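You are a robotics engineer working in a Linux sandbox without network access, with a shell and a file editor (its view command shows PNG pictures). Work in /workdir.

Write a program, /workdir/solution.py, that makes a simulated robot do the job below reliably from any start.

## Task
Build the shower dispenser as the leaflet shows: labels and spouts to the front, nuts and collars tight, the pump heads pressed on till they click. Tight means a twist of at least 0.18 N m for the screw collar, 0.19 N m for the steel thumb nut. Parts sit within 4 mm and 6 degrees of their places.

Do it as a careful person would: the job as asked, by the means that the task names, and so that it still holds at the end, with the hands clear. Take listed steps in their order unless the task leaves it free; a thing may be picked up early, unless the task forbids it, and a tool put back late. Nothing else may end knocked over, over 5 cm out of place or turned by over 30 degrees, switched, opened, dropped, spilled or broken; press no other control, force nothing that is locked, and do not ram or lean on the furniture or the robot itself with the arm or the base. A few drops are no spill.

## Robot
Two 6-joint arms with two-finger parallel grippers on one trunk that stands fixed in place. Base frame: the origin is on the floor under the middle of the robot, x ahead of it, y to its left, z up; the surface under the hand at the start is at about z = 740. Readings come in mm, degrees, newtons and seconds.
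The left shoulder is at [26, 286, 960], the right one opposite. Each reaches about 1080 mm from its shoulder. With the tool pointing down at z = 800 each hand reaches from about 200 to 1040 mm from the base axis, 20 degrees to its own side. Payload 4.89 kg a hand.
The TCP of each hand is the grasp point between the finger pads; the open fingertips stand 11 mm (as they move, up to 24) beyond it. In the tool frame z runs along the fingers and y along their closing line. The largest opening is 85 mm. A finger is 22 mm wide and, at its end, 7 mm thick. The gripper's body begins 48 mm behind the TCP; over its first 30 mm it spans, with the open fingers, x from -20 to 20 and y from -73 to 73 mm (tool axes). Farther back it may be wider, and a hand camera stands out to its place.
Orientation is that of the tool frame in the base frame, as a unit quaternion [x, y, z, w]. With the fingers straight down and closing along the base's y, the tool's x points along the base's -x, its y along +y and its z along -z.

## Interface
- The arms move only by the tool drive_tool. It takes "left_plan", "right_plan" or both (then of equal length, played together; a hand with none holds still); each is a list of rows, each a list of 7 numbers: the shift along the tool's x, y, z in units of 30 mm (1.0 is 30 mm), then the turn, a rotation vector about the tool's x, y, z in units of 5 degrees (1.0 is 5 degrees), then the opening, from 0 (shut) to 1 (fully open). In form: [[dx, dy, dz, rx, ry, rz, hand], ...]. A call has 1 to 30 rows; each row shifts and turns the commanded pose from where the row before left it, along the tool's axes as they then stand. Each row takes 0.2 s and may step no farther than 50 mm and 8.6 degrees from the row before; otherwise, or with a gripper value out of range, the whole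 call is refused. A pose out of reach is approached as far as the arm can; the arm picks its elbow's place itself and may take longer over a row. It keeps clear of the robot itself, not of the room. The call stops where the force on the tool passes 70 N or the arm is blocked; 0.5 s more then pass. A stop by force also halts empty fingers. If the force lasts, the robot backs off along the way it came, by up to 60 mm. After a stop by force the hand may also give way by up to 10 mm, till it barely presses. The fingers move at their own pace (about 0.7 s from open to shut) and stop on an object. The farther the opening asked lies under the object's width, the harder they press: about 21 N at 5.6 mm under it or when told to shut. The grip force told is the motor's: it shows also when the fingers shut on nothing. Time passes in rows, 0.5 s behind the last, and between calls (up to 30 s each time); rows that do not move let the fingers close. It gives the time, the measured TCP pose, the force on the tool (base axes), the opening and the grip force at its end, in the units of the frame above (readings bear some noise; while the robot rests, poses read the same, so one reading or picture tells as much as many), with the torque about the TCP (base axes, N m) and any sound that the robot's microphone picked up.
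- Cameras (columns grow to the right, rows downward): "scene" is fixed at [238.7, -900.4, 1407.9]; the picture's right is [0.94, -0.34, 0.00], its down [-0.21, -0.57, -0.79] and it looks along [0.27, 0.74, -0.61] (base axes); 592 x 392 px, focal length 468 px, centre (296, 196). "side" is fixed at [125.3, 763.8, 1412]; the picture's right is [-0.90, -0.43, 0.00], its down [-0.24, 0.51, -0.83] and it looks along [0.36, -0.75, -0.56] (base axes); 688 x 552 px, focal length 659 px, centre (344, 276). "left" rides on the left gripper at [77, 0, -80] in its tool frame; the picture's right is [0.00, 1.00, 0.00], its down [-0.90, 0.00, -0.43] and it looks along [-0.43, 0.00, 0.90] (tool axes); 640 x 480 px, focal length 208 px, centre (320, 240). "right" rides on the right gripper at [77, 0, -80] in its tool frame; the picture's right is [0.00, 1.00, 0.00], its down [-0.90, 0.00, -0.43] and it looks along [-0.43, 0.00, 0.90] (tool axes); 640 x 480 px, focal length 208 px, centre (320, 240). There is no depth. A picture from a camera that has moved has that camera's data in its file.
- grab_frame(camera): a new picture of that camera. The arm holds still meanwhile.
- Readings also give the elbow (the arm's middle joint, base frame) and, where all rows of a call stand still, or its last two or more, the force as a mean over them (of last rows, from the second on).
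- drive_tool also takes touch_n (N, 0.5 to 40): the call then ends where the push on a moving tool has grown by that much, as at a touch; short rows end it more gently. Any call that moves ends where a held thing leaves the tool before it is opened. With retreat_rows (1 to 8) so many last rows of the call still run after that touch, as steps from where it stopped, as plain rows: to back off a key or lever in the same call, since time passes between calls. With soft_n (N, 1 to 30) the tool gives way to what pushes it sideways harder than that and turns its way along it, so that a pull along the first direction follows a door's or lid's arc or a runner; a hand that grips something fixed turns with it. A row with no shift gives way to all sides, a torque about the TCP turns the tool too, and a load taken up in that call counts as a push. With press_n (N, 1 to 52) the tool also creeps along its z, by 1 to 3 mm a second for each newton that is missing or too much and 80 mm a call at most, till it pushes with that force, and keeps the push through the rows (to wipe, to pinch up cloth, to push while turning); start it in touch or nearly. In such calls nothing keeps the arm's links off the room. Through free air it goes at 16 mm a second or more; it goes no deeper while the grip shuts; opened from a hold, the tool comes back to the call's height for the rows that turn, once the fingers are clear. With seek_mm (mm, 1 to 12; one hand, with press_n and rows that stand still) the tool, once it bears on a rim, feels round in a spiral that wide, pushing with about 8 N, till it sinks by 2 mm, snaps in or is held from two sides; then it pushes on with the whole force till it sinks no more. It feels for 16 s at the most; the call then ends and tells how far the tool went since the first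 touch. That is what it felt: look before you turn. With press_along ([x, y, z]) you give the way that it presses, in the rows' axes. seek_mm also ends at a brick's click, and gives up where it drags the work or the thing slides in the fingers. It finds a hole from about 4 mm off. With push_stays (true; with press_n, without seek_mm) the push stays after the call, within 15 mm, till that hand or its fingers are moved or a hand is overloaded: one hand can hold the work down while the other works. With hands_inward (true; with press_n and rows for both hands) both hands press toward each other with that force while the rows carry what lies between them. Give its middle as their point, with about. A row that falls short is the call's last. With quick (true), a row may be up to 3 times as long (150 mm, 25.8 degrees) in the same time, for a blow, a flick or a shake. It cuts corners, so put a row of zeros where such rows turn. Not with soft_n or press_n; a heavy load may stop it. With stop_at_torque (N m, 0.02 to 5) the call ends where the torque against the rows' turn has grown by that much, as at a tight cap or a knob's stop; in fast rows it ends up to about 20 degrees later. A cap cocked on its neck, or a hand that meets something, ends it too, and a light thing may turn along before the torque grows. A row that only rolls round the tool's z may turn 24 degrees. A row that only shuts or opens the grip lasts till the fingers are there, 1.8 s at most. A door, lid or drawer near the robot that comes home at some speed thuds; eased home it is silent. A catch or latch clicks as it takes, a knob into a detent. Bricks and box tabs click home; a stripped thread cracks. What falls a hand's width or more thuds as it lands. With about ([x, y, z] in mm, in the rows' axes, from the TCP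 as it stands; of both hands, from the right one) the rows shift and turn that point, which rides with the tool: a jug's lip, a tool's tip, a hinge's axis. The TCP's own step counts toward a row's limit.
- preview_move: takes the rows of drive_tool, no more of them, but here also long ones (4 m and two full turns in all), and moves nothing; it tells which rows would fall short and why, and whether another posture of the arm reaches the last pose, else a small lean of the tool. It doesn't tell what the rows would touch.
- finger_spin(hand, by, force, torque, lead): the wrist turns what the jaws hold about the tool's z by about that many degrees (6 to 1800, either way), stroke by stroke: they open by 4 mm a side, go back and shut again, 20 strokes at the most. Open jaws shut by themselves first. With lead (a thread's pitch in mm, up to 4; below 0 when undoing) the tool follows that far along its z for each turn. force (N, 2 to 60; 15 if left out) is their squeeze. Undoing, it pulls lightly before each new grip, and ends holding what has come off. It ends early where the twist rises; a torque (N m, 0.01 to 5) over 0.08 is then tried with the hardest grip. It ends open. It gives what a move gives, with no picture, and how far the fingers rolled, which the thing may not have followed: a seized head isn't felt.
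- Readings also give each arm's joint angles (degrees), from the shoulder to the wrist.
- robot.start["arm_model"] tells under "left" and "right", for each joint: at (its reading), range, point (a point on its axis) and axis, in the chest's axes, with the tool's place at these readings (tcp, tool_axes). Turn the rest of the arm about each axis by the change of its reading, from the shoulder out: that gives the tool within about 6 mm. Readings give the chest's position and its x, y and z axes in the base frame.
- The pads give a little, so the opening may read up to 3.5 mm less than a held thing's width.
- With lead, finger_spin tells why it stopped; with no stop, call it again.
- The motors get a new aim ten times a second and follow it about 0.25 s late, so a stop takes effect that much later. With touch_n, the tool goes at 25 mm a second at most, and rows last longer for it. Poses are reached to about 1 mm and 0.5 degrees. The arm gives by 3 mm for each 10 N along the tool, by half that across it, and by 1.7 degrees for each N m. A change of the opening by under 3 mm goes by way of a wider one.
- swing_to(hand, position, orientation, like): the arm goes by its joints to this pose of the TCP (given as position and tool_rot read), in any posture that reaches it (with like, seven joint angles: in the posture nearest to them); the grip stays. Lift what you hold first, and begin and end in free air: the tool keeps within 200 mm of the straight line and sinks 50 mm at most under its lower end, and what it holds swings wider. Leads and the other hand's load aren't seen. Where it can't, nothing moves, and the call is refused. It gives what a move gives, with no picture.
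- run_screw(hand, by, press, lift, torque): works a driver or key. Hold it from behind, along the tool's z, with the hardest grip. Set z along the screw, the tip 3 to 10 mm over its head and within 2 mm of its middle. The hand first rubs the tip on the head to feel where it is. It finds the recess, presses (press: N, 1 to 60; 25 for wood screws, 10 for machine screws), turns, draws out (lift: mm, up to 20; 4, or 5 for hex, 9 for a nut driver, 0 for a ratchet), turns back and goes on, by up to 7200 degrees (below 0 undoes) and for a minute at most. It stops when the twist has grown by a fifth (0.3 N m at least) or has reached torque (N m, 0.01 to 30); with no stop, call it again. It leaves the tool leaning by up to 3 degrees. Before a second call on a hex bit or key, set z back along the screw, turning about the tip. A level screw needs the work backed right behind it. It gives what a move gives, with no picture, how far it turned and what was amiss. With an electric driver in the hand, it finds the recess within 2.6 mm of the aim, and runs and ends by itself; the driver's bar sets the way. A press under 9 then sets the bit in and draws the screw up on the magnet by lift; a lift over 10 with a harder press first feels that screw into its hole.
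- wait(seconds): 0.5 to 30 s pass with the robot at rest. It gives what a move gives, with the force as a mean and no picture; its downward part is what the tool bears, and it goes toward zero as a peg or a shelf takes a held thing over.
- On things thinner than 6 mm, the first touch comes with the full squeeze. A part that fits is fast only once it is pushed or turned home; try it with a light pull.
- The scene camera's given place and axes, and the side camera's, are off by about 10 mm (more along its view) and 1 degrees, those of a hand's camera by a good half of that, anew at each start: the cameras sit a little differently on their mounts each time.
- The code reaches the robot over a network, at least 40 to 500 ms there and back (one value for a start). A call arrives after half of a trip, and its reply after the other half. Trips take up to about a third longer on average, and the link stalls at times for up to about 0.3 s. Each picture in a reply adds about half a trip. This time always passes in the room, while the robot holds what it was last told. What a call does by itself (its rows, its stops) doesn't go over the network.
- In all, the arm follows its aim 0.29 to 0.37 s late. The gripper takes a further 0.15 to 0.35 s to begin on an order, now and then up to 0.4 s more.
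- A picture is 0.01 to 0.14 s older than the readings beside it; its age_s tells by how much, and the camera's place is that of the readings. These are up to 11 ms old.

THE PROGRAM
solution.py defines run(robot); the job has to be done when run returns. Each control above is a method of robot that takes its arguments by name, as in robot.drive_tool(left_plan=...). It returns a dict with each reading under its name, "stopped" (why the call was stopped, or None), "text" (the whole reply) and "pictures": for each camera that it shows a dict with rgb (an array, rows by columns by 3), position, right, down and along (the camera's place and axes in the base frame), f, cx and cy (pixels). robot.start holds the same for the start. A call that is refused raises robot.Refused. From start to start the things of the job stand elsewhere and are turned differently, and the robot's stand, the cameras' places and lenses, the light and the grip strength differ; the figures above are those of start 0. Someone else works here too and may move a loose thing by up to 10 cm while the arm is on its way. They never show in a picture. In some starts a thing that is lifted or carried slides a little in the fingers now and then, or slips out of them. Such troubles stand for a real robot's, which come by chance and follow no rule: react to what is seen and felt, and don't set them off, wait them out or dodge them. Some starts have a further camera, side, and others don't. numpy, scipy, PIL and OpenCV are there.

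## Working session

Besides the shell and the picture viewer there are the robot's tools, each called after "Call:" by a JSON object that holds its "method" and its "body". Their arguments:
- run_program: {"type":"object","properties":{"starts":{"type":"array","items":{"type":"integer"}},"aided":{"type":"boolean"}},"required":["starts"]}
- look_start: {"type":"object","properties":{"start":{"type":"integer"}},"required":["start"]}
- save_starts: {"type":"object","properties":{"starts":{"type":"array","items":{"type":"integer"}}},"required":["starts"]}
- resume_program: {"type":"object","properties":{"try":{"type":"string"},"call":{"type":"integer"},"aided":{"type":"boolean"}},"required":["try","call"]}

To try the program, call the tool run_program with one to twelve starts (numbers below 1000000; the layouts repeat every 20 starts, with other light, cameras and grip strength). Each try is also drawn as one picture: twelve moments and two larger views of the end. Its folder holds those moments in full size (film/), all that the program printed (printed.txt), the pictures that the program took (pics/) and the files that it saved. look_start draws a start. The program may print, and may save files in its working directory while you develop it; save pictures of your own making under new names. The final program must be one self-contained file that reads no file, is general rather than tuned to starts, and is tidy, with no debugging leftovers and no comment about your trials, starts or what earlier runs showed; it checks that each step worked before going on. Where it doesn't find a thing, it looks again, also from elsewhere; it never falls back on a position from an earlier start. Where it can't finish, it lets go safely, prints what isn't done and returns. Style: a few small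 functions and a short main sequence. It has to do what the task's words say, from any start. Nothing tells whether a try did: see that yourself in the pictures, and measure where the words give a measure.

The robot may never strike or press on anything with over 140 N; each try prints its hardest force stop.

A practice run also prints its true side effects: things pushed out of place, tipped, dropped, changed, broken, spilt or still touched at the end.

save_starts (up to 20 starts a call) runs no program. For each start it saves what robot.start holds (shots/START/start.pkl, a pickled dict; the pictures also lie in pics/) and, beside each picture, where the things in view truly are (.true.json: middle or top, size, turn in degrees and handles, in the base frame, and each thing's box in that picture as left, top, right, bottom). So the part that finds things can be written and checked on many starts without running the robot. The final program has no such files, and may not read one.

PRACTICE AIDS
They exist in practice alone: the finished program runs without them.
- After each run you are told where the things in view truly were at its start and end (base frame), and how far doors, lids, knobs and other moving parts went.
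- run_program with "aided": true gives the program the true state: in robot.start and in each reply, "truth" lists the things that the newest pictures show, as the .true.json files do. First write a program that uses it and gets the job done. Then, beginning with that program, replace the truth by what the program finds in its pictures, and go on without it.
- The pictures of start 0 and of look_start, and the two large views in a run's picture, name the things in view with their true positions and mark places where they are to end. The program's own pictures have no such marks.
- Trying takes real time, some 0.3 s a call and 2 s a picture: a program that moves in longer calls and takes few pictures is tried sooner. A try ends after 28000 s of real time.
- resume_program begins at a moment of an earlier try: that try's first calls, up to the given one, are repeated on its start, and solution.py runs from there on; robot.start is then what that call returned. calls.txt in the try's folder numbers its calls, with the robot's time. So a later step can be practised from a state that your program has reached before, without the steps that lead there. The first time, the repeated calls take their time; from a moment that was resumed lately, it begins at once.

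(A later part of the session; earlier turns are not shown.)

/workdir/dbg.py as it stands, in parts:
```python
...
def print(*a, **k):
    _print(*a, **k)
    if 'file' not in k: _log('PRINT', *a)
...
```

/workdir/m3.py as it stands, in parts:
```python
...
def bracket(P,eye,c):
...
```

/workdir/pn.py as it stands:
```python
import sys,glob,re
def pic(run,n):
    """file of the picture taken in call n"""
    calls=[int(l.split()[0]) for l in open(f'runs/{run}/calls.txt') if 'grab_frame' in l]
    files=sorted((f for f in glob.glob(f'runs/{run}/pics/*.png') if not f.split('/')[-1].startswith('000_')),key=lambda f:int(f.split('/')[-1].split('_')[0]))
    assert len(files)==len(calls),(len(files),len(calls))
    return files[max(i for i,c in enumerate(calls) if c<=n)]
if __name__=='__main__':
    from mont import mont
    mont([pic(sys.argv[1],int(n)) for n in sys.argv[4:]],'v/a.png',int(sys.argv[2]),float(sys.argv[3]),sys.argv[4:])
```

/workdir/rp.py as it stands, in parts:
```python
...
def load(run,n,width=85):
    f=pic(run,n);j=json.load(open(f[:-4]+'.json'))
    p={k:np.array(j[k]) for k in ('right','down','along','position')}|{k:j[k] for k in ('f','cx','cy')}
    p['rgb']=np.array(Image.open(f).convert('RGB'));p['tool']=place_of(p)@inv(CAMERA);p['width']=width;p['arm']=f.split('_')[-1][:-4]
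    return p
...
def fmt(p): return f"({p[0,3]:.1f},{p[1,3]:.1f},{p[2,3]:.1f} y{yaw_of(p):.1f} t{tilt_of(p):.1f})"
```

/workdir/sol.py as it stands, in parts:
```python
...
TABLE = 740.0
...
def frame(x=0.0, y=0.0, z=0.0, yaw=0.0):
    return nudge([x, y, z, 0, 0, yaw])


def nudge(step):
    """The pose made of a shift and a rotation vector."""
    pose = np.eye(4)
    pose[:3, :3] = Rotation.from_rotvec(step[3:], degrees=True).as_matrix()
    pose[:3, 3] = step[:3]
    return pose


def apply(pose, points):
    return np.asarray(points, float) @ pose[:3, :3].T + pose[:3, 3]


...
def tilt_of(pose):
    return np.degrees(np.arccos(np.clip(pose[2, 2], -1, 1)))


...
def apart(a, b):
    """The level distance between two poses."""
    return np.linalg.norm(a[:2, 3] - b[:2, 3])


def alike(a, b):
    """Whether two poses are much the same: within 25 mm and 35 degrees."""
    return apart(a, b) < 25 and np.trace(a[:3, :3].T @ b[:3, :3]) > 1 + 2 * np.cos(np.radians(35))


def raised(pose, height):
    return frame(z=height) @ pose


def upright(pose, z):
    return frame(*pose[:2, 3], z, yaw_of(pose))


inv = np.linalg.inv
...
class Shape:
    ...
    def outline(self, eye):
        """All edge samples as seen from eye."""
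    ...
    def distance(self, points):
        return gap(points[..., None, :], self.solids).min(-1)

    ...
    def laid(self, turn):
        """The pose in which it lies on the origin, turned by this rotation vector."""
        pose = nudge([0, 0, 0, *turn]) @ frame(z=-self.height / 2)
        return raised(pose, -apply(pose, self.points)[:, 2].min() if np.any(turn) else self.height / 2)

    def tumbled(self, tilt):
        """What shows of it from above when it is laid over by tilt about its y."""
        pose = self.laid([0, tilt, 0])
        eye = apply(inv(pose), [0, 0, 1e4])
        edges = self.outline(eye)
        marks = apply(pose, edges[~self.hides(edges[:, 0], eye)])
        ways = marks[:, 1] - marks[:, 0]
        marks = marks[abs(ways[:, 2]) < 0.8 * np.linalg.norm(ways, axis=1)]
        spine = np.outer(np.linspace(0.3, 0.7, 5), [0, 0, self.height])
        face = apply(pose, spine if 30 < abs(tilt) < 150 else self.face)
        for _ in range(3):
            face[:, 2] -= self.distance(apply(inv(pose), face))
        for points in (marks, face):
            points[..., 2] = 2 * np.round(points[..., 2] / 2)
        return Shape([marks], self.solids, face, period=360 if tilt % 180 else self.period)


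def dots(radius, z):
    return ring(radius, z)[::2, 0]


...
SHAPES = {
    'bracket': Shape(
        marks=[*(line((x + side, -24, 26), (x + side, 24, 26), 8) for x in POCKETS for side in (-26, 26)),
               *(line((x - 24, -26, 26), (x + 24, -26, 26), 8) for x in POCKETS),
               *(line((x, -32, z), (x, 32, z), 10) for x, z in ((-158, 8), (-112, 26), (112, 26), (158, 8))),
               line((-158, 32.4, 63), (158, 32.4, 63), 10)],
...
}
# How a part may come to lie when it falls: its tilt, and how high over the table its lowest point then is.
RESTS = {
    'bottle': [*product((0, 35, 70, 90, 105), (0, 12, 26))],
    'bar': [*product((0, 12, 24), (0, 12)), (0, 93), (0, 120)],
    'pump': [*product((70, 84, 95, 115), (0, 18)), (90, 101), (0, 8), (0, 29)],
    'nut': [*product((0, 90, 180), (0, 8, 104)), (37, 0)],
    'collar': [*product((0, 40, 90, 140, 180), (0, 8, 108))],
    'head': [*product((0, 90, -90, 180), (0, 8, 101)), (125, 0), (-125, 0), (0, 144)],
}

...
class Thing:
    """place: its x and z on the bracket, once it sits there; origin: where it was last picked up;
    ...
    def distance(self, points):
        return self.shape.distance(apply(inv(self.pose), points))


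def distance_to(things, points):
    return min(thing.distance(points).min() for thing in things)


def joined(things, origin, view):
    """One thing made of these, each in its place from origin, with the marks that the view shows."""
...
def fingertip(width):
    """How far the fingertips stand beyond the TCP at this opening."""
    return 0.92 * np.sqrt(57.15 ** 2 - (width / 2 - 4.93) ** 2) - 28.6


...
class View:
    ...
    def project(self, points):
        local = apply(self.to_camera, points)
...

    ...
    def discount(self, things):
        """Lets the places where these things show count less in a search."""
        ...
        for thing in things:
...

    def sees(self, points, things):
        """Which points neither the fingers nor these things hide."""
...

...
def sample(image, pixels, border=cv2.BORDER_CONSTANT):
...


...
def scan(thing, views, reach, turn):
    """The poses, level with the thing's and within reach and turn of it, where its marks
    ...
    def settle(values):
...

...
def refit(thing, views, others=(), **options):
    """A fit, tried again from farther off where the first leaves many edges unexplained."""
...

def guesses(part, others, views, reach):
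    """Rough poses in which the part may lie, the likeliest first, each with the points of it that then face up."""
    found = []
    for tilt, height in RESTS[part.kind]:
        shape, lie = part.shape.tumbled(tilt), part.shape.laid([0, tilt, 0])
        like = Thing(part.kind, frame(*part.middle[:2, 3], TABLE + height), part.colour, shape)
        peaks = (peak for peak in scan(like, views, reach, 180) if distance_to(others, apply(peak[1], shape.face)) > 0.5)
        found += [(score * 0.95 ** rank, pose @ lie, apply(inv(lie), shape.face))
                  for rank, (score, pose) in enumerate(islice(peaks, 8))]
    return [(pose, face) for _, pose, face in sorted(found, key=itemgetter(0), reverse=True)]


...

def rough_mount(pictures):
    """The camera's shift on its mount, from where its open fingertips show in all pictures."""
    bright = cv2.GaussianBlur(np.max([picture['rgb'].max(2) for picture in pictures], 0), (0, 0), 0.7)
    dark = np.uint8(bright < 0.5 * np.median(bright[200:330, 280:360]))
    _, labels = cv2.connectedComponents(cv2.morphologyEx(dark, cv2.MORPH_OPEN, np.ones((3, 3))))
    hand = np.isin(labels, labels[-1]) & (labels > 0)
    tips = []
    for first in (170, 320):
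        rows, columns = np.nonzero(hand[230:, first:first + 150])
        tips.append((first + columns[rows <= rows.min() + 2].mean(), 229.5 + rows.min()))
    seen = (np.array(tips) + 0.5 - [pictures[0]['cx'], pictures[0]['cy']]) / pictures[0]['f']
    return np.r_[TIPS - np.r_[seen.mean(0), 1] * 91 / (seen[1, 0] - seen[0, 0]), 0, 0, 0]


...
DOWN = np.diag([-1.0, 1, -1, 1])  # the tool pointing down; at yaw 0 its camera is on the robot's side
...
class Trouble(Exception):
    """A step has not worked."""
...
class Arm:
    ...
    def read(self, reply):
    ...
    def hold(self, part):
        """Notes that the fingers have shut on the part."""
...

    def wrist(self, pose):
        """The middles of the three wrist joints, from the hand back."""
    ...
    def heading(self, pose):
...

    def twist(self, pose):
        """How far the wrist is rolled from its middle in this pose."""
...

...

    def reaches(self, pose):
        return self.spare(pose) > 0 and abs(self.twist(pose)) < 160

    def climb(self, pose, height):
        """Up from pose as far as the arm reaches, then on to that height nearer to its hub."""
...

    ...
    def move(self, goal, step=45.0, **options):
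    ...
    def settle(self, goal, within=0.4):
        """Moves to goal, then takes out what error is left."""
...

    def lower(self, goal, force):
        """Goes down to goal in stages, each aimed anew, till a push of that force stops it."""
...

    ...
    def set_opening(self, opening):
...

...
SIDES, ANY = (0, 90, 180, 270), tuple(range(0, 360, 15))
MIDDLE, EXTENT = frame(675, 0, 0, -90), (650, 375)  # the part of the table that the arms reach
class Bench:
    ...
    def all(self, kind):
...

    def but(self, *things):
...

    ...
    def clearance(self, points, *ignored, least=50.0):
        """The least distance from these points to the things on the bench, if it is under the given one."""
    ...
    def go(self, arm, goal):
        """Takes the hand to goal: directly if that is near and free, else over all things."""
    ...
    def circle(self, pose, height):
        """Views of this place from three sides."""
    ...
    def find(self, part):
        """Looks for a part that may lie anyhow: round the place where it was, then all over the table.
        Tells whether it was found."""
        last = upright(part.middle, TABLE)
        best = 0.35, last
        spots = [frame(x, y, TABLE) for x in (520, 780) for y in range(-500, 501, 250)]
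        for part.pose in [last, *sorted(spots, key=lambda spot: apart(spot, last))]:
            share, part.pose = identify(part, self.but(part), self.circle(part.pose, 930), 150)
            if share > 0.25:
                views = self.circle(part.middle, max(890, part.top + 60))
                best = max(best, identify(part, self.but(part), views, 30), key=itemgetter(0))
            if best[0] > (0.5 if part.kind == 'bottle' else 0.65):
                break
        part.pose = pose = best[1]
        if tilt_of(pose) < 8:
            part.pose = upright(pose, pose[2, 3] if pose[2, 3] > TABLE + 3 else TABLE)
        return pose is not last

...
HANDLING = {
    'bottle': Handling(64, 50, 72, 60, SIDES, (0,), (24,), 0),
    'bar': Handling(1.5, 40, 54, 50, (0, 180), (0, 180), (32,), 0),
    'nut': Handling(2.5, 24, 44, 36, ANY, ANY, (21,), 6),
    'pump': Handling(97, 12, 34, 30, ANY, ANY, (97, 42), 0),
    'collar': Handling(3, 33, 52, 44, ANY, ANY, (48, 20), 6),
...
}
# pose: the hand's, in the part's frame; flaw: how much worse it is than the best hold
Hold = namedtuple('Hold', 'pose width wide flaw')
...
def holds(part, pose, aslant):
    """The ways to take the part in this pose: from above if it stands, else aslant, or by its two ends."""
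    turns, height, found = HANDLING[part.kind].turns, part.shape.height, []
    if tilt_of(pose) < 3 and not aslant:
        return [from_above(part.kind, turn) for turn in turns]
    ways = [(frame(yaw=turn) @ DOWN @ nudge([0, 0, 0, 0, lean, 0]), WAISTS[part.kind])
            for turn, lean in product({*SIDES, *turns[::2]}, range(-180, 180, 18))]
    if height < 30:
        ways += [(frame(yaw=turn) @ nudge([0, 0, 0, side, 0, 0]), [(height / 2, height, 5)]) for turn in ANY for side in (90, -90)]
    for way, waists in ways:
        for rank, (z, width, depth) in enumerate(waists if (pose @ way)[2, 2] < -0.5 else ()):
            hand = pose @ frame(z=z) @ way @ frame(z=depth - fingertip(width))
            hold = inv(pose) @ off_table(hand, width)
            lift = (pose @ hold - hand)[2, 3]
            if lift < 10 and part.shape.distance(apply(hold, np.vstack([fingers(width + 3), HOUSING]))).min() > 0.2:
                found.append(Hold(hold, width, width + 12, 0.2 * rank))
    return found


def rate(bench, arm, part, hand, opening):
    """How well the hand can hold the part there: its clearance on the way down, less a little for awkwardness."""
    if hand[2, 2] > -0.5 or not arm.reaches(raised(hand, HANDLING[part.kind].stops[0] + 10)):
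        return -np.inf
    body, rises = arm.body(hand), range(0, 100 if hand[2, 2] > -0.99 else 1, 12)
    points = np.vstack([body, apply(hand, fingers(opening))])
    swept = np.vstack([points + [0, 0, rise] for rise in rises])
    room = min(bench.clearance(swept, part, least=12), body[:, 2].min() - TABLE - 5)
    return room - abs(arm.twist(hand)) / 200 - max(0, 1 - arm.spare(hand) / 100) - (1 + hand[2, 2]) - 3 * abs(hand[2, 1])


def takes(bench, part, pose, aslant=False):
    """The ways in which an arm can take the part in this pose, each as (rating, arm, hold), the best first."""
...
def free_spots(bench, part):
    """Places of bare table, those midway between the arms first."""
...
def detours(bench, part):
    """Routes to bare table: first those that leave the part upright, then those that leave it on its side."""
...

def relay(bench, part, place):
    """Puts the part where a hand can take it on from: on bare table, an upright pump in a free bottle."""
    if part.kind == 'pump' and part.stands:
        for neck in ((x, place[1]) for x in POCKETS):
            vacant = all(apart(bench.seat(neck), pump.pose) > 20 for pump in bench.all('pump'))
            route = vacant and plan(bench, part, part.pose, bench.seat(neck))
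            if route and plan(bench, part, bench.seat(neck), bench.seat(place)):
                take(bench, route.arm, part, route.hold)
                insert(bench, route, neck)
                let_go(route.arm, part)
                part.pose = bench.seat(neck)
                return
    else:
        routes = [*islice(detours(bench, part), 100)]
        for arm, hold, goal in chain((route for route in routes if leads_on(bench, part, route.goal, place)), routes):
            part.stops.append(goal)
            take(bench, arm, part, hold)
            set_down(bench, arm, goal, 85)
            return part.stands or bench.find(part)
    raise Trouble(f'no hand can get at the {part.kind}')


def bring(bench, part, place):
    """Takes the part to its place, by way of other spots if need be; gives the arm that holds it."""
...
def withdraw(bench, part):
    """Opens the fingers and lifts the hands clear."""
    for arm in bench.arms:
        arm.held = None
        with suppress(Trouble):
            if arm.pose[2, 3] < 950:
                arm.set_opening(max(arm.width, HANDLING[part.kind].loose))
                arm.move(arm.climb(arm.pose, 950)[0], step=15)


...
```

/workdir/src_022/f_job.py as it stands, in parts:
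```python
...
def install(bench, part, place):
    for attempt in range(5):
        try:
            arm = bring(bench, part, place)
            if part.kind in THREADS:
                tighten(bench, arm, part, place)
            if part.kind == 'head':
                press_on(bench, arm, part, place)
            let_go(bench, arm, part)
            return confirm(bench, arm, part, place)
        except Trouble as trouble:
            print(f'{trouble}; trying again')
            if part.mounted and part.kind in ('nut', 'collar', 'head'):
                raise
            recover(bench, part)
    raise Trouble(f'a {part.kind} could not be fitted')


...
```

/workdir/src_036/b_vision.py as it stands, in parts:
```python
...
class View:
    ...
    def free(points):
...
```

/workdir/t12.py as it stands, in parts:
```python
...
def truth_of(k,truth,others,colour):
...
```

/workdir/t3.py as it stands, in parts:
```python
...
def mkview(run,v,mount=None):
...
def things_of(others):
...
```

```bash
cd /workdir; export OMP_NUM_THREADS=1 OPENBLAS_NUM_THREADS=1; python - <<'E'
def sub(p,*pairs):
    s=open(p).read()
    for a,b in pairs:
        if isinstance(a,tuple): a=s[s.index(a[0]):s.index(a[1])]
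        assert s.count(a)==1,(p,a)
        s=s.replace(a,b)
    open(p,'w').write(s)
sub('src/a_shapes.py',
('''    def tumbled(self, tilt):
        """What shows of it from above when it is laid over by tilt about its y."""
        pose = self.laid([0, tilt, 0])
''','''    def tumbled(self, turn):
        """What shows of it from above when it is laid over by this rotation vector."""
        pose = self.laid(turn)
'''),
('spine if 30 < abs(tilt) < 150 else','spine if 30 < abs(turn[1]) < 150 else'),
('period=360 if tilt % 180 else','period=360 if sum(turn) % 180 else'),
(('# How a part may come','RESTS = {'),'''

def tilted(tilts, heights, axis=(0, 1, 0)):
    return [(np.multiply(tilt, axis), height) for tilt, height in product(tilts, heights)]


# How a part may come to lie when it falls: its turn, and how high over the table its lowest point then is.
'''),
("""    'bottle': [*product((0, 35, 70, 90, 105), (0, 12, 26))],
    'bar': [*product((0, 12, 24), (0, 12)), (0, 93), (0, 120)],
    'pump': [*product((70, 84, 95, 115), (0, 18)), (90, 101), (0, 8), (0, 29)],
    'nut': [*product((0, 90, 180), (0, 8, 104)), (37, 0)],
    'collar': [*product((0, 40, 90, 140, 180), (0, 8, 108))],
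    'head': [*product((0, 90, -90, 180), (0, 8, 101)), (125, 0), (-125, 0), (0, 144)],
""","""    'bottle': tilted((0, 35, 70, 90, 105), (0, 12, 26)),
    'bar': tilted((0, 12, 24), (0, 12)) + tilted((0,), (93, 120)) + tilted((25, 50, 75), (0,), (1, 0, 0)),
    'pump': tilted((70, 84, 95, 115), (0, 18)) + tilted((90,), (101,)) + tilted((0,), (8, 29)),
    'nut': tilted((0, 90, 180), (0, 8, 104)) + tilted((37,), (0,)),
    'collar': tilted((0, 40, 90, 140, 180), (0, 8, 108)),
    'head': tilted((0, 90, -90, 180), (0, 8, 101)) + tilted((125, -125), (0,)) + tilted((0,), (144,)),
"""))
sub('src/b_vision.py',
('''def distance_to(things, points):
    return min(thing.distance(points).min() for thing in things)


''',''),
(('def guesses','def rough_mount'),'''def borne(part, pose, face, others):
    """From 0 to 1, how well the part can rest in this pose: neither in the air nor in the table, and with its face free."""
    points, face = apply(pose, part.shape.points), apply(pose, face)
    if min(other.distance(face).min() for other in others) < 0.5:
        return 0.0
    height = points[:, 2].min() - TABLE
    hover = min(height, *(other.distance(points).min() for other in others))
    odd = min(abs(tilt_of(pose) - np.linalg.norm(turn)) for turn, _ in RESTS[part.kind])
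    return np.interp(hover, (6, 25), (1, 0.5)) * np.interp(height, (-5, -1), (0.6, 1)) * np.interp(odd, (6, 14), (1, 0.85))


def guesses(part, others, views, reach):
    """Rough poses in which the part may lie, the likeliest first, each with the points of it that then face up."""
    found = []
    for turn, height in RESTS[part.kind]:
        shape, lie = part.shape.tumbled(turn), part.shape.laid(turn)
        like, face = Thing(part.kind, frame(*part.middle[:2, 3], TABLE + height), part.colour, shape), apply(inv(lie), shape.face)
        peaks = (peak for peak in scan(like, views, reach, 180) if borne(part, peak[1] @ lie, face, others) > 0.8)
        found += [(score * 0.95 ** rank, pose @ lie, face) for rank, (score, pose) in enumerate(islice(peaks, 8))]
    return [(pose, face) for _, pose, face in sorted(found, key=itemgetter(0), reverse=True)]


def identify(part, others, views, reach):
    """How well the part's likeliest pose within reach fits the views, however it lies, and that pose. It counts less where
    other things show or hide it. A glint can mislead, so a poor fit is tried anew on the spot, crosswise too."""
    def judge(pose, face):
        trial = Thing(part.kind, pose, part.colour)
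        share = refit(trial, views, others, slack=(8, 8, 8, 10, 10, 10), about=trial.middle)
        novel = np.mean([sample(view.novel, view.project(apply(trial.pose, face))[None]) for view in views])
        shown = np.mean([view.sees(apply(trial.pose, part.shape.points[::3]), others) for view in views])
        share *= (0.75 + 0.25 * novel) * np.interp(shown, (0.3, 0.7), (0.4, 1))
        return share * borne(part, trial.pose, face, others), trial.pose

    for view in views:
        view.discount(others)
    rough = guesses(part, others, views, reach)
    best = max([(0.0, part.pose), *(judge(pose, face) for pose, face in rough[:45])], key=itemgetter(0))
    for (pose, face), turn in product(rough, (0, 90)):
        own, middle = (apply(way, [0, 0, part.shape.height / 2]) for way in (pose, best[1]))
        if best[0] < 0.65 and np.linalg.norm(own - middle) < 15:
            best = max(best, judge(frame(*middle[:2], 0, turn) @ frame(*-own[:2]) @ pose, face), key=itemgetter(0))
    return best


'''))
E
cat src/[a-z]_*.py > sol.py; cat > t16.py <<'E'
from t3 import *
from t12 import truth_of
import time
from rp import fmt
for spec in sys.argv[1:]:
    r,ns=spec.split(':');run='037_start'+r if len(r)==3 else r
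    for n,k,c,p0,p,q,others,opt,views,truth in pickle.load(open(f'runs/{run}/snaps.pkl','rb')):
        if 'identify' not in opt or str(n) not in ns.split(','): continue
        O=things_of(others);t=Thing(k,p0,c);t0=time.process_time();q1,t.pose=identify(t,O,[mkview(run,v) for v in views],opt['identify'])
        m=apply(t.pose,[0,-11.7*(k=='head'),t.shape.height/2]);T=min(truth_of(k,truth,O,c),key=lambda x:np.linalg.norm(m-x['centre']))
        print(r,n,k,opt['identify'],f'was {q:.2f} now {q1:.2f}',fmt(t.pose),'err',(m-T['centre']).round(),T['tilt'],f'{time.process_time()-t0:.0f}s',flush=True)
E
(python t16.py 413:230,236,242 417:781,802,814 410:359,365,390,416 > v/o1.txt & python t16.py 419:626,641,647,666,691 415:450,457,472,478 411:175 > v/o2.txt; wait); cat v/o1.txt v/o2.txt
```

```text
413 230 bar 150 was 0.26 now 0.78 (477.6,-40.1,756.2 y-83.2 t51.4) err [1. 0. 1.] 52 19s
413 236 bar 30 was 0.26 now 0.75 (477.6,-40.3,756.4 y-83.4 t51.7) err [1. 0. 1.] 52 16s
413 242 bar 150 was 0.23 now 0.78 (477.7,-40.6,756.3 y-83.5 t51.6) err [1. 0. 1.] 52 19s
417 781 head 150 was 0.61 now 0.44 (685.0,213.6,760.4 y0.1 t89.2) err [ 21.  25. -90.] 180 10s
417 802 head 150 was 0.60 now 0.47 (759.1,235.2,756.6 y-171.0 t97.5) err [ 74.  68. -98.] 180 13s
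417 814 head 150 was 0.55 now 0.49 (764.9,210.6,753.8 y2.6 t81.4) err [ 82.  22. -99.] 180 12s
410 359 nut 150 was 0.75 now 0.69 (704.1,133.6,754.5 y48.6 t173.7) err [-0.  0.  1.] 180 8s
410 365 nut 30 was 0.72 now 0.68 (704.1,133.5,754.4 y89.7 t172.4) err [-0.  0.  1.] 180 7s
410 390 nut 30 was 0.77 now 0.73 (700.1,126.8,754.9 y-0.0 t172.7) err [-1.  1.  1.] 180 6s
410 416 nut 30 was 0.73 now 0.70 (707.4,116.0,753.9 y0.5 t175.9) err [-0.  0. -0.] 180 7s
419 626 head 150 was 0.68 now 0.59 (637.6,-8.1,842.0 y-99.5 t3.4) err [-0.  0.  1.] 0 12s
419 641 head 150 was 0.62 now 0.59 (637.5,-6.7,842.4 y-96.1 t5.3) err [-0. -0.  2.] 0 15s
419 647 head 30 was 0.82 now 0.56 (638.3,-6.9,841.8 y-99.4 t3.3) err [-0.  0.  1.] 0 11s
419 666 head 150 was 0.77 now 0.68 (638.4,-6.3,841.8 y-99.6 t4.1) err [-0.  1.  1.] 0 9s
419 691 head 30 was 0.66 now 0.58 (638.1,-7.5,842.0 y-99.2 t2.1) err [-0.  0.  1.] 0 11s
415 450 pump 150 was 0.36 now 0.33 (753.3,25.1,762.1 y-86.2 t92.7) err [-14.  63.  10.] 84 13s
415 457 pump 30 was 0.59 now 0.59 (788.6,-155.5,742.1 y108.6 t83.8) err [-0.  0. -0.] 84 10s
415 472 pump 150 was 0.62 now 0.62 (788.7,-156.2,742.8 y107.4 t85.1) err [-0. -0. -1.] 84 9s
415 478 pump 30 was 0.62 now 0.62 (788.5,-155.7,742.1 y106.9 t83.6) err [-0. -0. -0.] 84 11s
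411 175 bar 150 was 0.79 now 0.79 (709.4,25.1,740.0 y93.0 t1.9) err [ 0.  0. -0.] 0 20s
```

```bash
cd /workdir; export OMP_NUM_THREADS=1 OPENBLAS_NUM_THREADS=1; cat > t17.py <<'E'
from t3 import *
from t12 import truth_of
from rp import fmt
run='037_start417'
for n,k,c,p0,p,q,others,opt,views,truth in pickle.load(open(f'runs/{run}/snaps.pkl','rb')):
    if 'identify' in opt and n==781:
        O=things_of(others);V=[mkview(run,v) for v in views];T=[t for t in truth_of(k,truth,O,c) if t['tilt']>90][0];print(T['centre'],T['yaw'])
        for v in V: v.discount(O)
        best=(0,None)
        for yaw in range(0,360,15):
            p=frame(*T['centre'],yaw)@nudge([0,0,0,0,180,0])@frame(0,11.7,-9.65);t=Thing('head',p);best=max(best,(refit(t,V,O,slack=(2,2,2,3,3,10),about=t.middle),t),key=itemgetter(0))
        q,t=best;print(q,fmt(t.pose))
        sh=t.shape.tumbled([0,180,0]);print(sh.face.round(1),len(sh.marks))
        for i,(s,p) in enumerate(islice(scan(Thing('head',frame(*t.middle[:2,3],841),'grey',sh),V,12,180),3)): print(s,fmt(p))
        for i,(s,p) in enumerate(islice(scan(Thing('head',frame(*t.middle[:2,3],841),'grey',sh),V,150,180),60)):
            if i%10==0 or apart(p,t.middle)<8: print(i,round(s,3),fmt(p))
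        tiles=[]
        for v,s in zip(V,views):
            img=np.array(Image.open(pic(run,int(s[0].split('_')[0]))).convert('RGB'));c=v.project(t.middle[:3,3]).round().astype(int);k=3;h=70
            img=cv2.copyMakeBorder(img,h,h,h,h,0);tile=cv2.resize(img[c[1]:c[1]+2*h,c[0]:c[0]+2*h],None,fx=k,fy=k,interpolation=cv2.INTER_CUBIC)
            e=apply(t.pose,t.shape.outline(apply(inv(t.pose),v.eye))[:,0]);e=e[v.sees(e,[t])]
            for x in v.project(e): cv2.circle(tile,tuple(((x-c+h+.5)*k).astype(int).tolist()),1,(255,0,0),-1)
            tiles.append(tile)
        Image.fromarray(np.hstack(tiles)).save('v/a.png')
E
python t17.py
```

```text
[674.0, 177.0, 851.0] -109.0
0.7027027027027027 (663.0,180.4,860.6 y67.6 t173.7)
[[ -7.    0.    0. ]
 [ -5.7   4.1   0. ]
 [ -2.2   6.7   0. ]
 [  2.2   6.7   0. ]
 [  5.7   4.1   0. ]
 [  7.    0.    0. ]
 [  5.7  -4.1   0. ]
 [  2.2  -6.7   0. ]
 [ -2.2  -6.7   0. ]
 [ -5.7  -4.1   0. ]
 [  0.  -15.    2. ]
 [  0.  -17.    2. ]
 [  0.  -19.    2. ]
 [  0.  -21.    2. ]
 [  0.  -23.    2. ]
 [  0.  -25.    2. ]
 [  0.  -27.    2. ]
 [  0.  -29.    2. ]
 [  0.  -31.    2. ]
 [  0.  -33.    2. ]] 80
0.17026731371879578 (662.6,180.4,841.0 y73.3 t0.0)
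0.10585975646972656 (662.6,180.4,841.0 y-13.3 t0.0)
0.10219396650791168 (662.6,180.4,841.0 y-166.7 t0.0)
0 0.156 (663.5,179.4,841.0 y73.3 t0.0)
4 0.111 (663.5,181.3,841.0 y146.7 t0.0)
5 0.11 (663.5,181.3,841.0 y-160.0 t0.0)
7 0.107 (663.5,179.4,841.0 y-33.3 t0.0)
9 0.104 (663.5,179.4,841.0 y140.0 t0.0)
10 0.102 (802.0,245.7,841.0 y-6.7 t0.0)
13 0.098 (663.5,181.3,841.0 y33.3 t0.0)
20 0.083 (669.4,208.6,841.0 y-46.7 t0.0)
30 0.077 (663.5,179.4,841.0 y-46.7 t0.0)
40 0.069 (755.2,226.2,841.0 y-20.0 t0.0)
50 0.065 (667.4,70.2,841.0 y13.3 t0.0)
59 0.062 (663.5,181.3,841.0 y-133.3 t0.0)
```

View /workdir/v/a.png

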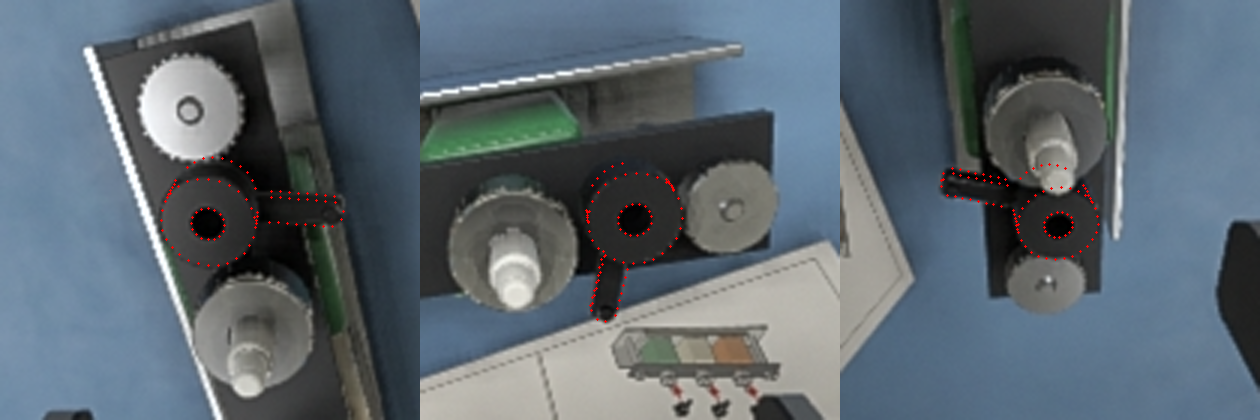

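```bash
cd /workdir; export OMP_NUM_THREADS=1 OPENBLAS_NUM_THREADS=1; cat > ed.py <<'E'
def sub(p,*pairs):
    s=open(p).read()
    for a,b in pairs:
        if isinstance(a,tuple): a=s[s.index(a[0]):s.index(a[1])]
        assert s.count(a)==1,(p,a)
        s=s.replace(a,b)
    open(p,'w').write(s)
E
python - <<'E'
from ed import sub
sub('src/a_shapes.py',
('''        face = apply(pose, spine if 30 < abs(turn[1]) < 150 else self.face)
        for _ in range(3):
            face[:, 2] -= self.distance(apply(inv(pose), face))
''','''        face = self.over(pose, spine if 30 < abs(turn[1]) < 150 else self.face)
'''),
('''    def tumbled(self''','''    def over(self, pose, points):
        """The places on its surface straight over these points of it, when it lies in this pose."""
        places = apply(pose, points)
        places[:, 2] = apply(pose, self.points)[:, 2].max() + 5
        for _ in range(20):
            places[:, 2] -= self.distance(apply(inv(pose), places))
        return places

    def tumbled(self'''))
sub('src/e_handling.py',
('''    for way, waists in ways:
''','''    if part.kind == 'head':
        ways += [(frame(0, -27, 0, turn) @ DOWN @ nudge([0, 0, 0, 0, lean, 0]), [SPOUT])
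                 for turn, lean in product((90, -90), range(-180, 180, 18))]
    for way, waists in ways:
'''),
('''# pose: the hand's, in the part's frame;''','''SPOUT = (15, 7.4, 4)
# pose: the hand's, in the part's frame;'''),
('''    if hand[2, 2] > -0.5 or not arm.reaches(raised(hand, HANDLING[part.kind].stops[0] + 10)):
        return -np.inf
    body, rises = arm.body(hand), range(0, 100 if hand[2, 2] > -0.99 else 1, 12)
''','''    leans = hand[2, 2] > -0.99
    if hand[2, 2] > -0.5 or not arm.reaches(raised(hand, HANDLING[part.kind].stops[0] + 10)) or leans and arm.cramped(hand):
        return -np.inf
    body, rises = arm.body(hand), range(0, 100 if leans else 1, 12)
'''),
('''def relay(bench''','''def drags(bench, part):
    """Ways to draw the part to a roomier place on the table with the shut fingertips, each as (rating, arm, hand, shift)."""
    solids, points = part.shape.solids, apply(part.pose, part.shape.points)
    top = frame(*part.shape.over(part.pose, solids[[solids[:, 3:6].prod(1).argmax()], :3])[0])
    room, spots = bench.clearance(points, part), free_spots(bench, part)
    for shift in dots(50, 0)[::3] if spots and points[:, 2].min() < TABLE + 30 else ():
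        rooms = [bench.clearance(points + shift * share, part) for share in (0.25, 0.5, 0.75, 1)]
        if min(rooms) > min(room, 6) - 1.5:
            gain = rooms[-1] - room - 0.3 * min(apart(frame(*shift) @ top, spot) - apart(top, spot) for spot in spots[:1])
            for arm, yaw, lean in product(bench.arms, ANY, (0, 18, -18, 36, -36, 54, -54)):
                hand = top @ frame(yaw=yaw) @ DOWN @ nudge([0, 0, 0, 0, lean, 0]) @ frame(11 * np.sign(lean), 0, -fingertip(0))
                if (rating := min(rate(bench, arm, part, pose, 0) for pose in (hand, frame(*shift) @ hand))) > 1:
                    yield gain + 3 * rating - abs(lean) / 5, arm, hand, shift


def drag(bench, arm, part, hand, shift):
    arm.opening = 0
    bench.go(arm, raised(hand, 50))
    arm.settle(raised(hand, 12), 1)
    arm.lower(raised(hand, -8), 4)
    arm.move(frame(*shift) @ arm.pose, step=5, press_n=6, press_along=(-arm.pose[2, :3]).tolist())
    arm.move(raised(arm.pose, 70), step=15)
    part.pose = frame(*shift) @ part.pose


def relay(bench'''),
('''            return part.stands or bench.find(part)
    raise Trouble(f'no hand can get at''','''            return part.stands or bench.find(part)
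        if way := max(drags(bench, part), key=itemgetter(0), default=None):
            drag(bench, way[1], part, *way[2:])
            return bench.find(part)
    raise Trouble(f'no hand can get at'''))
sub('src/c_arm.py',
('''    def reaches(self''','''    def cramped(self, pose):
        """Whether the wrist then comes close to the trunk."""
        return min(np.hypot(x, y) for x, y, _ in self.wrist(pose)) < 385

    def reaches(self'''))
sub('src/f_job.py',
('''    """Opens the fingers and lifts the hands clear."""
    for arm in bench.arms:
        arm.held = None
        with suppress(Trouble):
            if arm.pose[2, 3] < 950:
                arm.set_opening(max(arm.width, HANDLING[part.kind].loose))
                arm.move(arm.climb(arm.pose, 950)[0], step=15)
''','''    """Opens the fingers and lifts the hands clear; a leaning hand that can't rise as it is straightens on the way."""
    for arm in bench.arms:
        arm.held = None
        for pose in (arm.pose, frame(*arm.pose[:3, 3], arm.heading(arm.pose) + arm.twist(arm.pose)) @ DOWN):
            with suppress(Trouble):
                if arm.pose[2, 3] < 950:
                    arm.set_opening(max(arm.width, HANDLING[part.kind].loose))
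                    arm.move(arm.climb(pose, 950)[0], step=15)
                break
'''))
sub('src/d_bench.py',
('''            share, part.pose = identify(part, self.but(part), self.circle(part.pose, 930), 150)
            if share > 0.25:
                views = self.circle(part.middle, max(890, part.top + 60))
                best = max(best, identify(part, self.but(part), views, 30), key=itemgetter(0))
            if best[0] > (0.5 if part.kind == 'bottle' else 0.65):
                break
''','''            share, part.pose = identify(part, self.but(part), self.circle(part.pose, 930), 150)
            if share > 0.25 and (abs(apply(inv(MIDDLE), part.middle[:3, 3])[:2]) < EXTENT).all():
                views = self.circle(part.middle, max(890, part.top + 60))
                closer, pose = identify(part, self.but(part), views, 30)
                agree = np.linalg.norm((pose - part.pose)[:3, 3]) < 3 and alike(pose, part.pose)
                best = max(best, (closer + 0.1 * agree, pose), key=itemgetter(0))
            if best[0] > (0.5 if part.kind == 'bottle' else 0.65):
                break
'''))
E
cat src/[a-z]_*.py > sol.py; python - <<'E'
from sol import *
for k,R in RESTS.items():
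    for turn in {tuple(t) for t,_ in R}:
        s=SHAPES[k].tumbled(np.array(turn));print(k,[int(x) for x in turn],sorted(set(s.face[:,2].tolist()))[:6],end='; ')
    print()
E
cat > t18.py <<'E'
from t3 import *
from rp import fmt
import time
class R: start={f'{a}_{k}':v for a in('left','right') for k,v in(('position',[500,0,1000]),('tool_rot',[0,1,0,0]),('gripper_width',85))}|{'text':''}
for spec in sys.argv[1:]:
    r,ns=spec.split(':');run='037_start'+r if len(r)==3 else r
    for n,k,c,p0,p,q,others,opt,views,truth in pickle.load(open(f'runs/{run}/snaps.pkl','rb')):
        if 'identify' not in opt or str(n) not in ns.split(','): continue
        b=Bench(R);O=things_of(others);t=Thing(k,p0,c);q1,t.pose=identify(t,O,[mkview(run,v) for v in views],opt['identify'])
        if tilt_of(t.pose)<8: t.pose=upright(t.pose,t.pose[2,3] if t.pose[2,3]>TABLE+3 else TABLE)
        b.things=O+[t];b.bracket=b.all('bracket')[0];t0=time.process_time()
        print(r,n,k,f'{q1:.2f}',fmt(t.pose),'room',round(b.clearance(apply(t.pose,t.shape.points),t),1),'bracket',fmt(b.bracket.pose),'leaflet',fmt(b.all('leaflet')[0].pose))
        W=takes(b,t,t.pose,True);print('  takes',len(W),[(round(w[0],1),w[1].name,w[2].width) for w in W[:3]])
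        D=[*islice(detours(b,t),3)];print('  detours',[(d.arm.name,d.hold.width,fmt(d.goal)) for d in D[:1]],f'{time.process_time()-t0:.0f}s')
        G=sorted(drags(b,t),key=itemgetter(0));print('  drags',len(G),[(round(g[0],1),g[1].name,fmt(g[2]),g[3].round()) for g in G[-1:]],f'{time.process_time()-t0:.0f}s',flush=True)
E
(python t18.py 413:236 417:781 410:365 > v/o1.txt 2>&1 & python t18.py 419:647 415:478 411:181 > v/o2.txt 2>&1; wait); cat v/o1.txt v/o2.txt
```

```text
bottle [0, 105, 0] [50.0, 54.0, 56.0, 60.0, 62.0]; bottle [0, 35, 0] [84.0, 90.0, 94.0, 100.0]; bottle [0, 0, 0] [84.0, 112.0]; bottle [0, 90, 0] [50.0]; bottle [0, 70, 0] [60.0, 64.0, 68.0, 72.0]; 
bar [0, 12, 0] [10.0, 16.0, 32.0, 48.0, 64.0, 70.0]; bar [75, 0, 0] [10.0, 34.0]; bar [0, 24, 0] [10.0, 22.0, 54.0, 86.0, 116.0, 128.0]; bar [0, 0, 0] [8.0]; bar [25, 0, 0] [10.0, 20.0]; bar [50, 0, 0] [12.0, 30.0]; 
pump [0, 84, 0] [8.0, 10.0, 18.0]; pump [0, 90, 0] [14.0, 20.0]; pump [0, 95, 0] [18.0, 20.0, 22.0]; pump [0, 0, 0] [94.0]; pump [0, 70, 0] [16.0, 20.0, 24.0, 34.0, 38.0]; pump [0, 115, 0] [26.0, 32.0, 36.0, 42.0]; 
nut [0, 0, 0] [14.0]; nut [0, 90, 0] [18.0, 24.0]; nut [0, 180, 0] [8.0, 10.0]; nut [0, 37, 0] [16.0, 18.0, 20.0]; 
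collar [0, 180, 0] [18.0]; collar [0, 40, 0] [28.0, 30.0]; collar [0, 0, 0] [18.0]; collar [0, 90, 0] [32.0]; collar [0, 140, 0] [28.0, 30.0]; 
head [0, 125, 0] [28.0, 30.0]; head [0, 180, 0] [6.0, 20.0]; head [0, 0, 0] [18.0, 20.0]; head [0, 90, 0] [24.0]; head [0, -125, 0] [28.0, 30.0]; head [0, -90, 0] [24.0]; 
413 236 bar 0.75 (477.6,-40.3,756.4 y-83.4 t51.7) room 2.1 bracket (516.6,-33.3,740.0 y-83.4 t0.0) leaflet (733.2,-121.5,740.0 y-107.6 t0.0)
  takes 0 []
  detours [] 1s
  drags 0 [] 3s
417 781 head 0.60 (663.1,180.4,860.6 y69.1 t176.1) room -0.5 bracket (657.2,70.7,740.0 y85.6 t0.0) leaflet (763.9,73.3,740.0 y-82.1 t0.0)
  takes 36 [(np.float64(7.7), 'left', 24), (np.float64(7.3), 'left', 24), (np.float64(6.4), 'left', 24)]
  detours [('left', 24, '(545.5,124.8,752.1 y-30.0 t90.0)')] 2s
  drags 0 [] 2s
410 365 nut 0.68 (704.1,133.5,754.4 y89.7 t172.4) room 24.6 bracket (685.9,-61.5,740.0 y-88.4 t0.0) leaflet (795.0,31.3,740.0 y-84.2 t0.0)
  takes 36 [(np.float64(11.5), 'left', 24), (np.float64(11.4), 'left', 24), (np.float64(11.3), 'left', 24)]
  detours [('left', 24, '(548.6,4.9,752.3 y-45.0 t90.0)')] 3s
  drags 627 [(np.float64(59.2), 'left', '(703.4,131.7,780.6 y60.0 t162.0)', array([-44.,  23.,   0.]))] 25s
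419 647 head 0.56 (638.3,-6.9,841.8 y-99.4 t0.0) room 0.8 bracket (629.7,-35.2,740.0 y-90.9 t0.0) leaflet (833.3,41.5,740.0 y-95.6 t0.0)
  takes 0 []
  detours [] 1s
  drags 0 [] 2s
415 478 pump 0.62 (788.5,-155.7,742.1 y106.9 t83.6) room -8.1 bracket (588.4,-43.8,740.0 y96.2 t0.0) leaflet (756.8,-87.8,740.0 y-74.3 t0.0)
  takes 0 []
  detours [] 1s
  drags 0 [] 26s
411 181 bar 0.77 (709.4,25.1,740.0 y93.0 t0.0) room -6.6 bracket (790.2,58.2,740.0 y83.8 t0.0) leaflet (938.3,24.1,740.0 y-102.9 t0.0)
  takes 0 []
  detours [] 0s
  drags 0 [] 0s
```

```bash
cd /workdir; ls; wc -l src/*.py; diff -rq src src_036; cmp solution.py solution_036.py && echo same
```

```text
H0.pkl
H1.pkl
Hx.pkl
alltruth.py
an1.py
an2.py
ba1.py
build.sh
cal0.py
crop.py
data.py
dbg.py
dd.py
ed.py
ef.py
fall.pkl
fd0.py
fd1.py
fd2.py
fd3.py
fd4.py
fd5.py
fd6.py
geo.py
he0L.pkl
he0R.pkl
ih.py
ih2.py
ih3.py
ih4.py
ih5.py
lab.pkl
lay.py
lg.sh
lib0.py
lib1.py
m1.py
m2.py
m3.py
m4.py
m4b.py
mont.py
o1.txt
o2.txt
pics
pn.py
pr.sh
r1.pkl
r2.pkl
rg.py
rg2.py
rp.py
runs
scan2.py
shots
sol.py
solution.py
solution_036.py
src
src_022
src_025
src_029
src_030
src_032
src_035
src_036
start0
t1.py
t10.py
t11.py
t12.py
t13.py
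t14.py
t15.py
t16.py
t17.py
t18.py
t2.py
t3.py
t4.py
t5.py
t6.py
t7.py
t8.py
t9.py
tb.py
tb2.py
tb3.py
td.py
tf.py
tl.py
tp.py
tp2.py
tp3.py
tp4.py
tp5.py
tq.py
tr.py
tv.py
tv2.py
tv3.py
tvx.py
tw.py
tw2.py
unused.py
v
x1.py
x2.py
x3.py
x4.py
  249 src/a_shapes.py
  324 src/b_vision.py
  172 src/c_arm.py
  229 src/d_bench.py
  335 src/e_handling.py
  183 src/f_job.py
 1492 total
Files src/a_shapes.py and src_036/a_shapes.py differ
Files src/b_vision.py and src_036/b_vision.py differ
Files src/c_arm.py and src_036/c_arm.py differ
Files src/d_bench.py and src_036/d_bench.py differ
Files src/e_handling.py and src_036/e_handling.py differ
Files src/f_job.py and src_036/f_job.py differ
same
```

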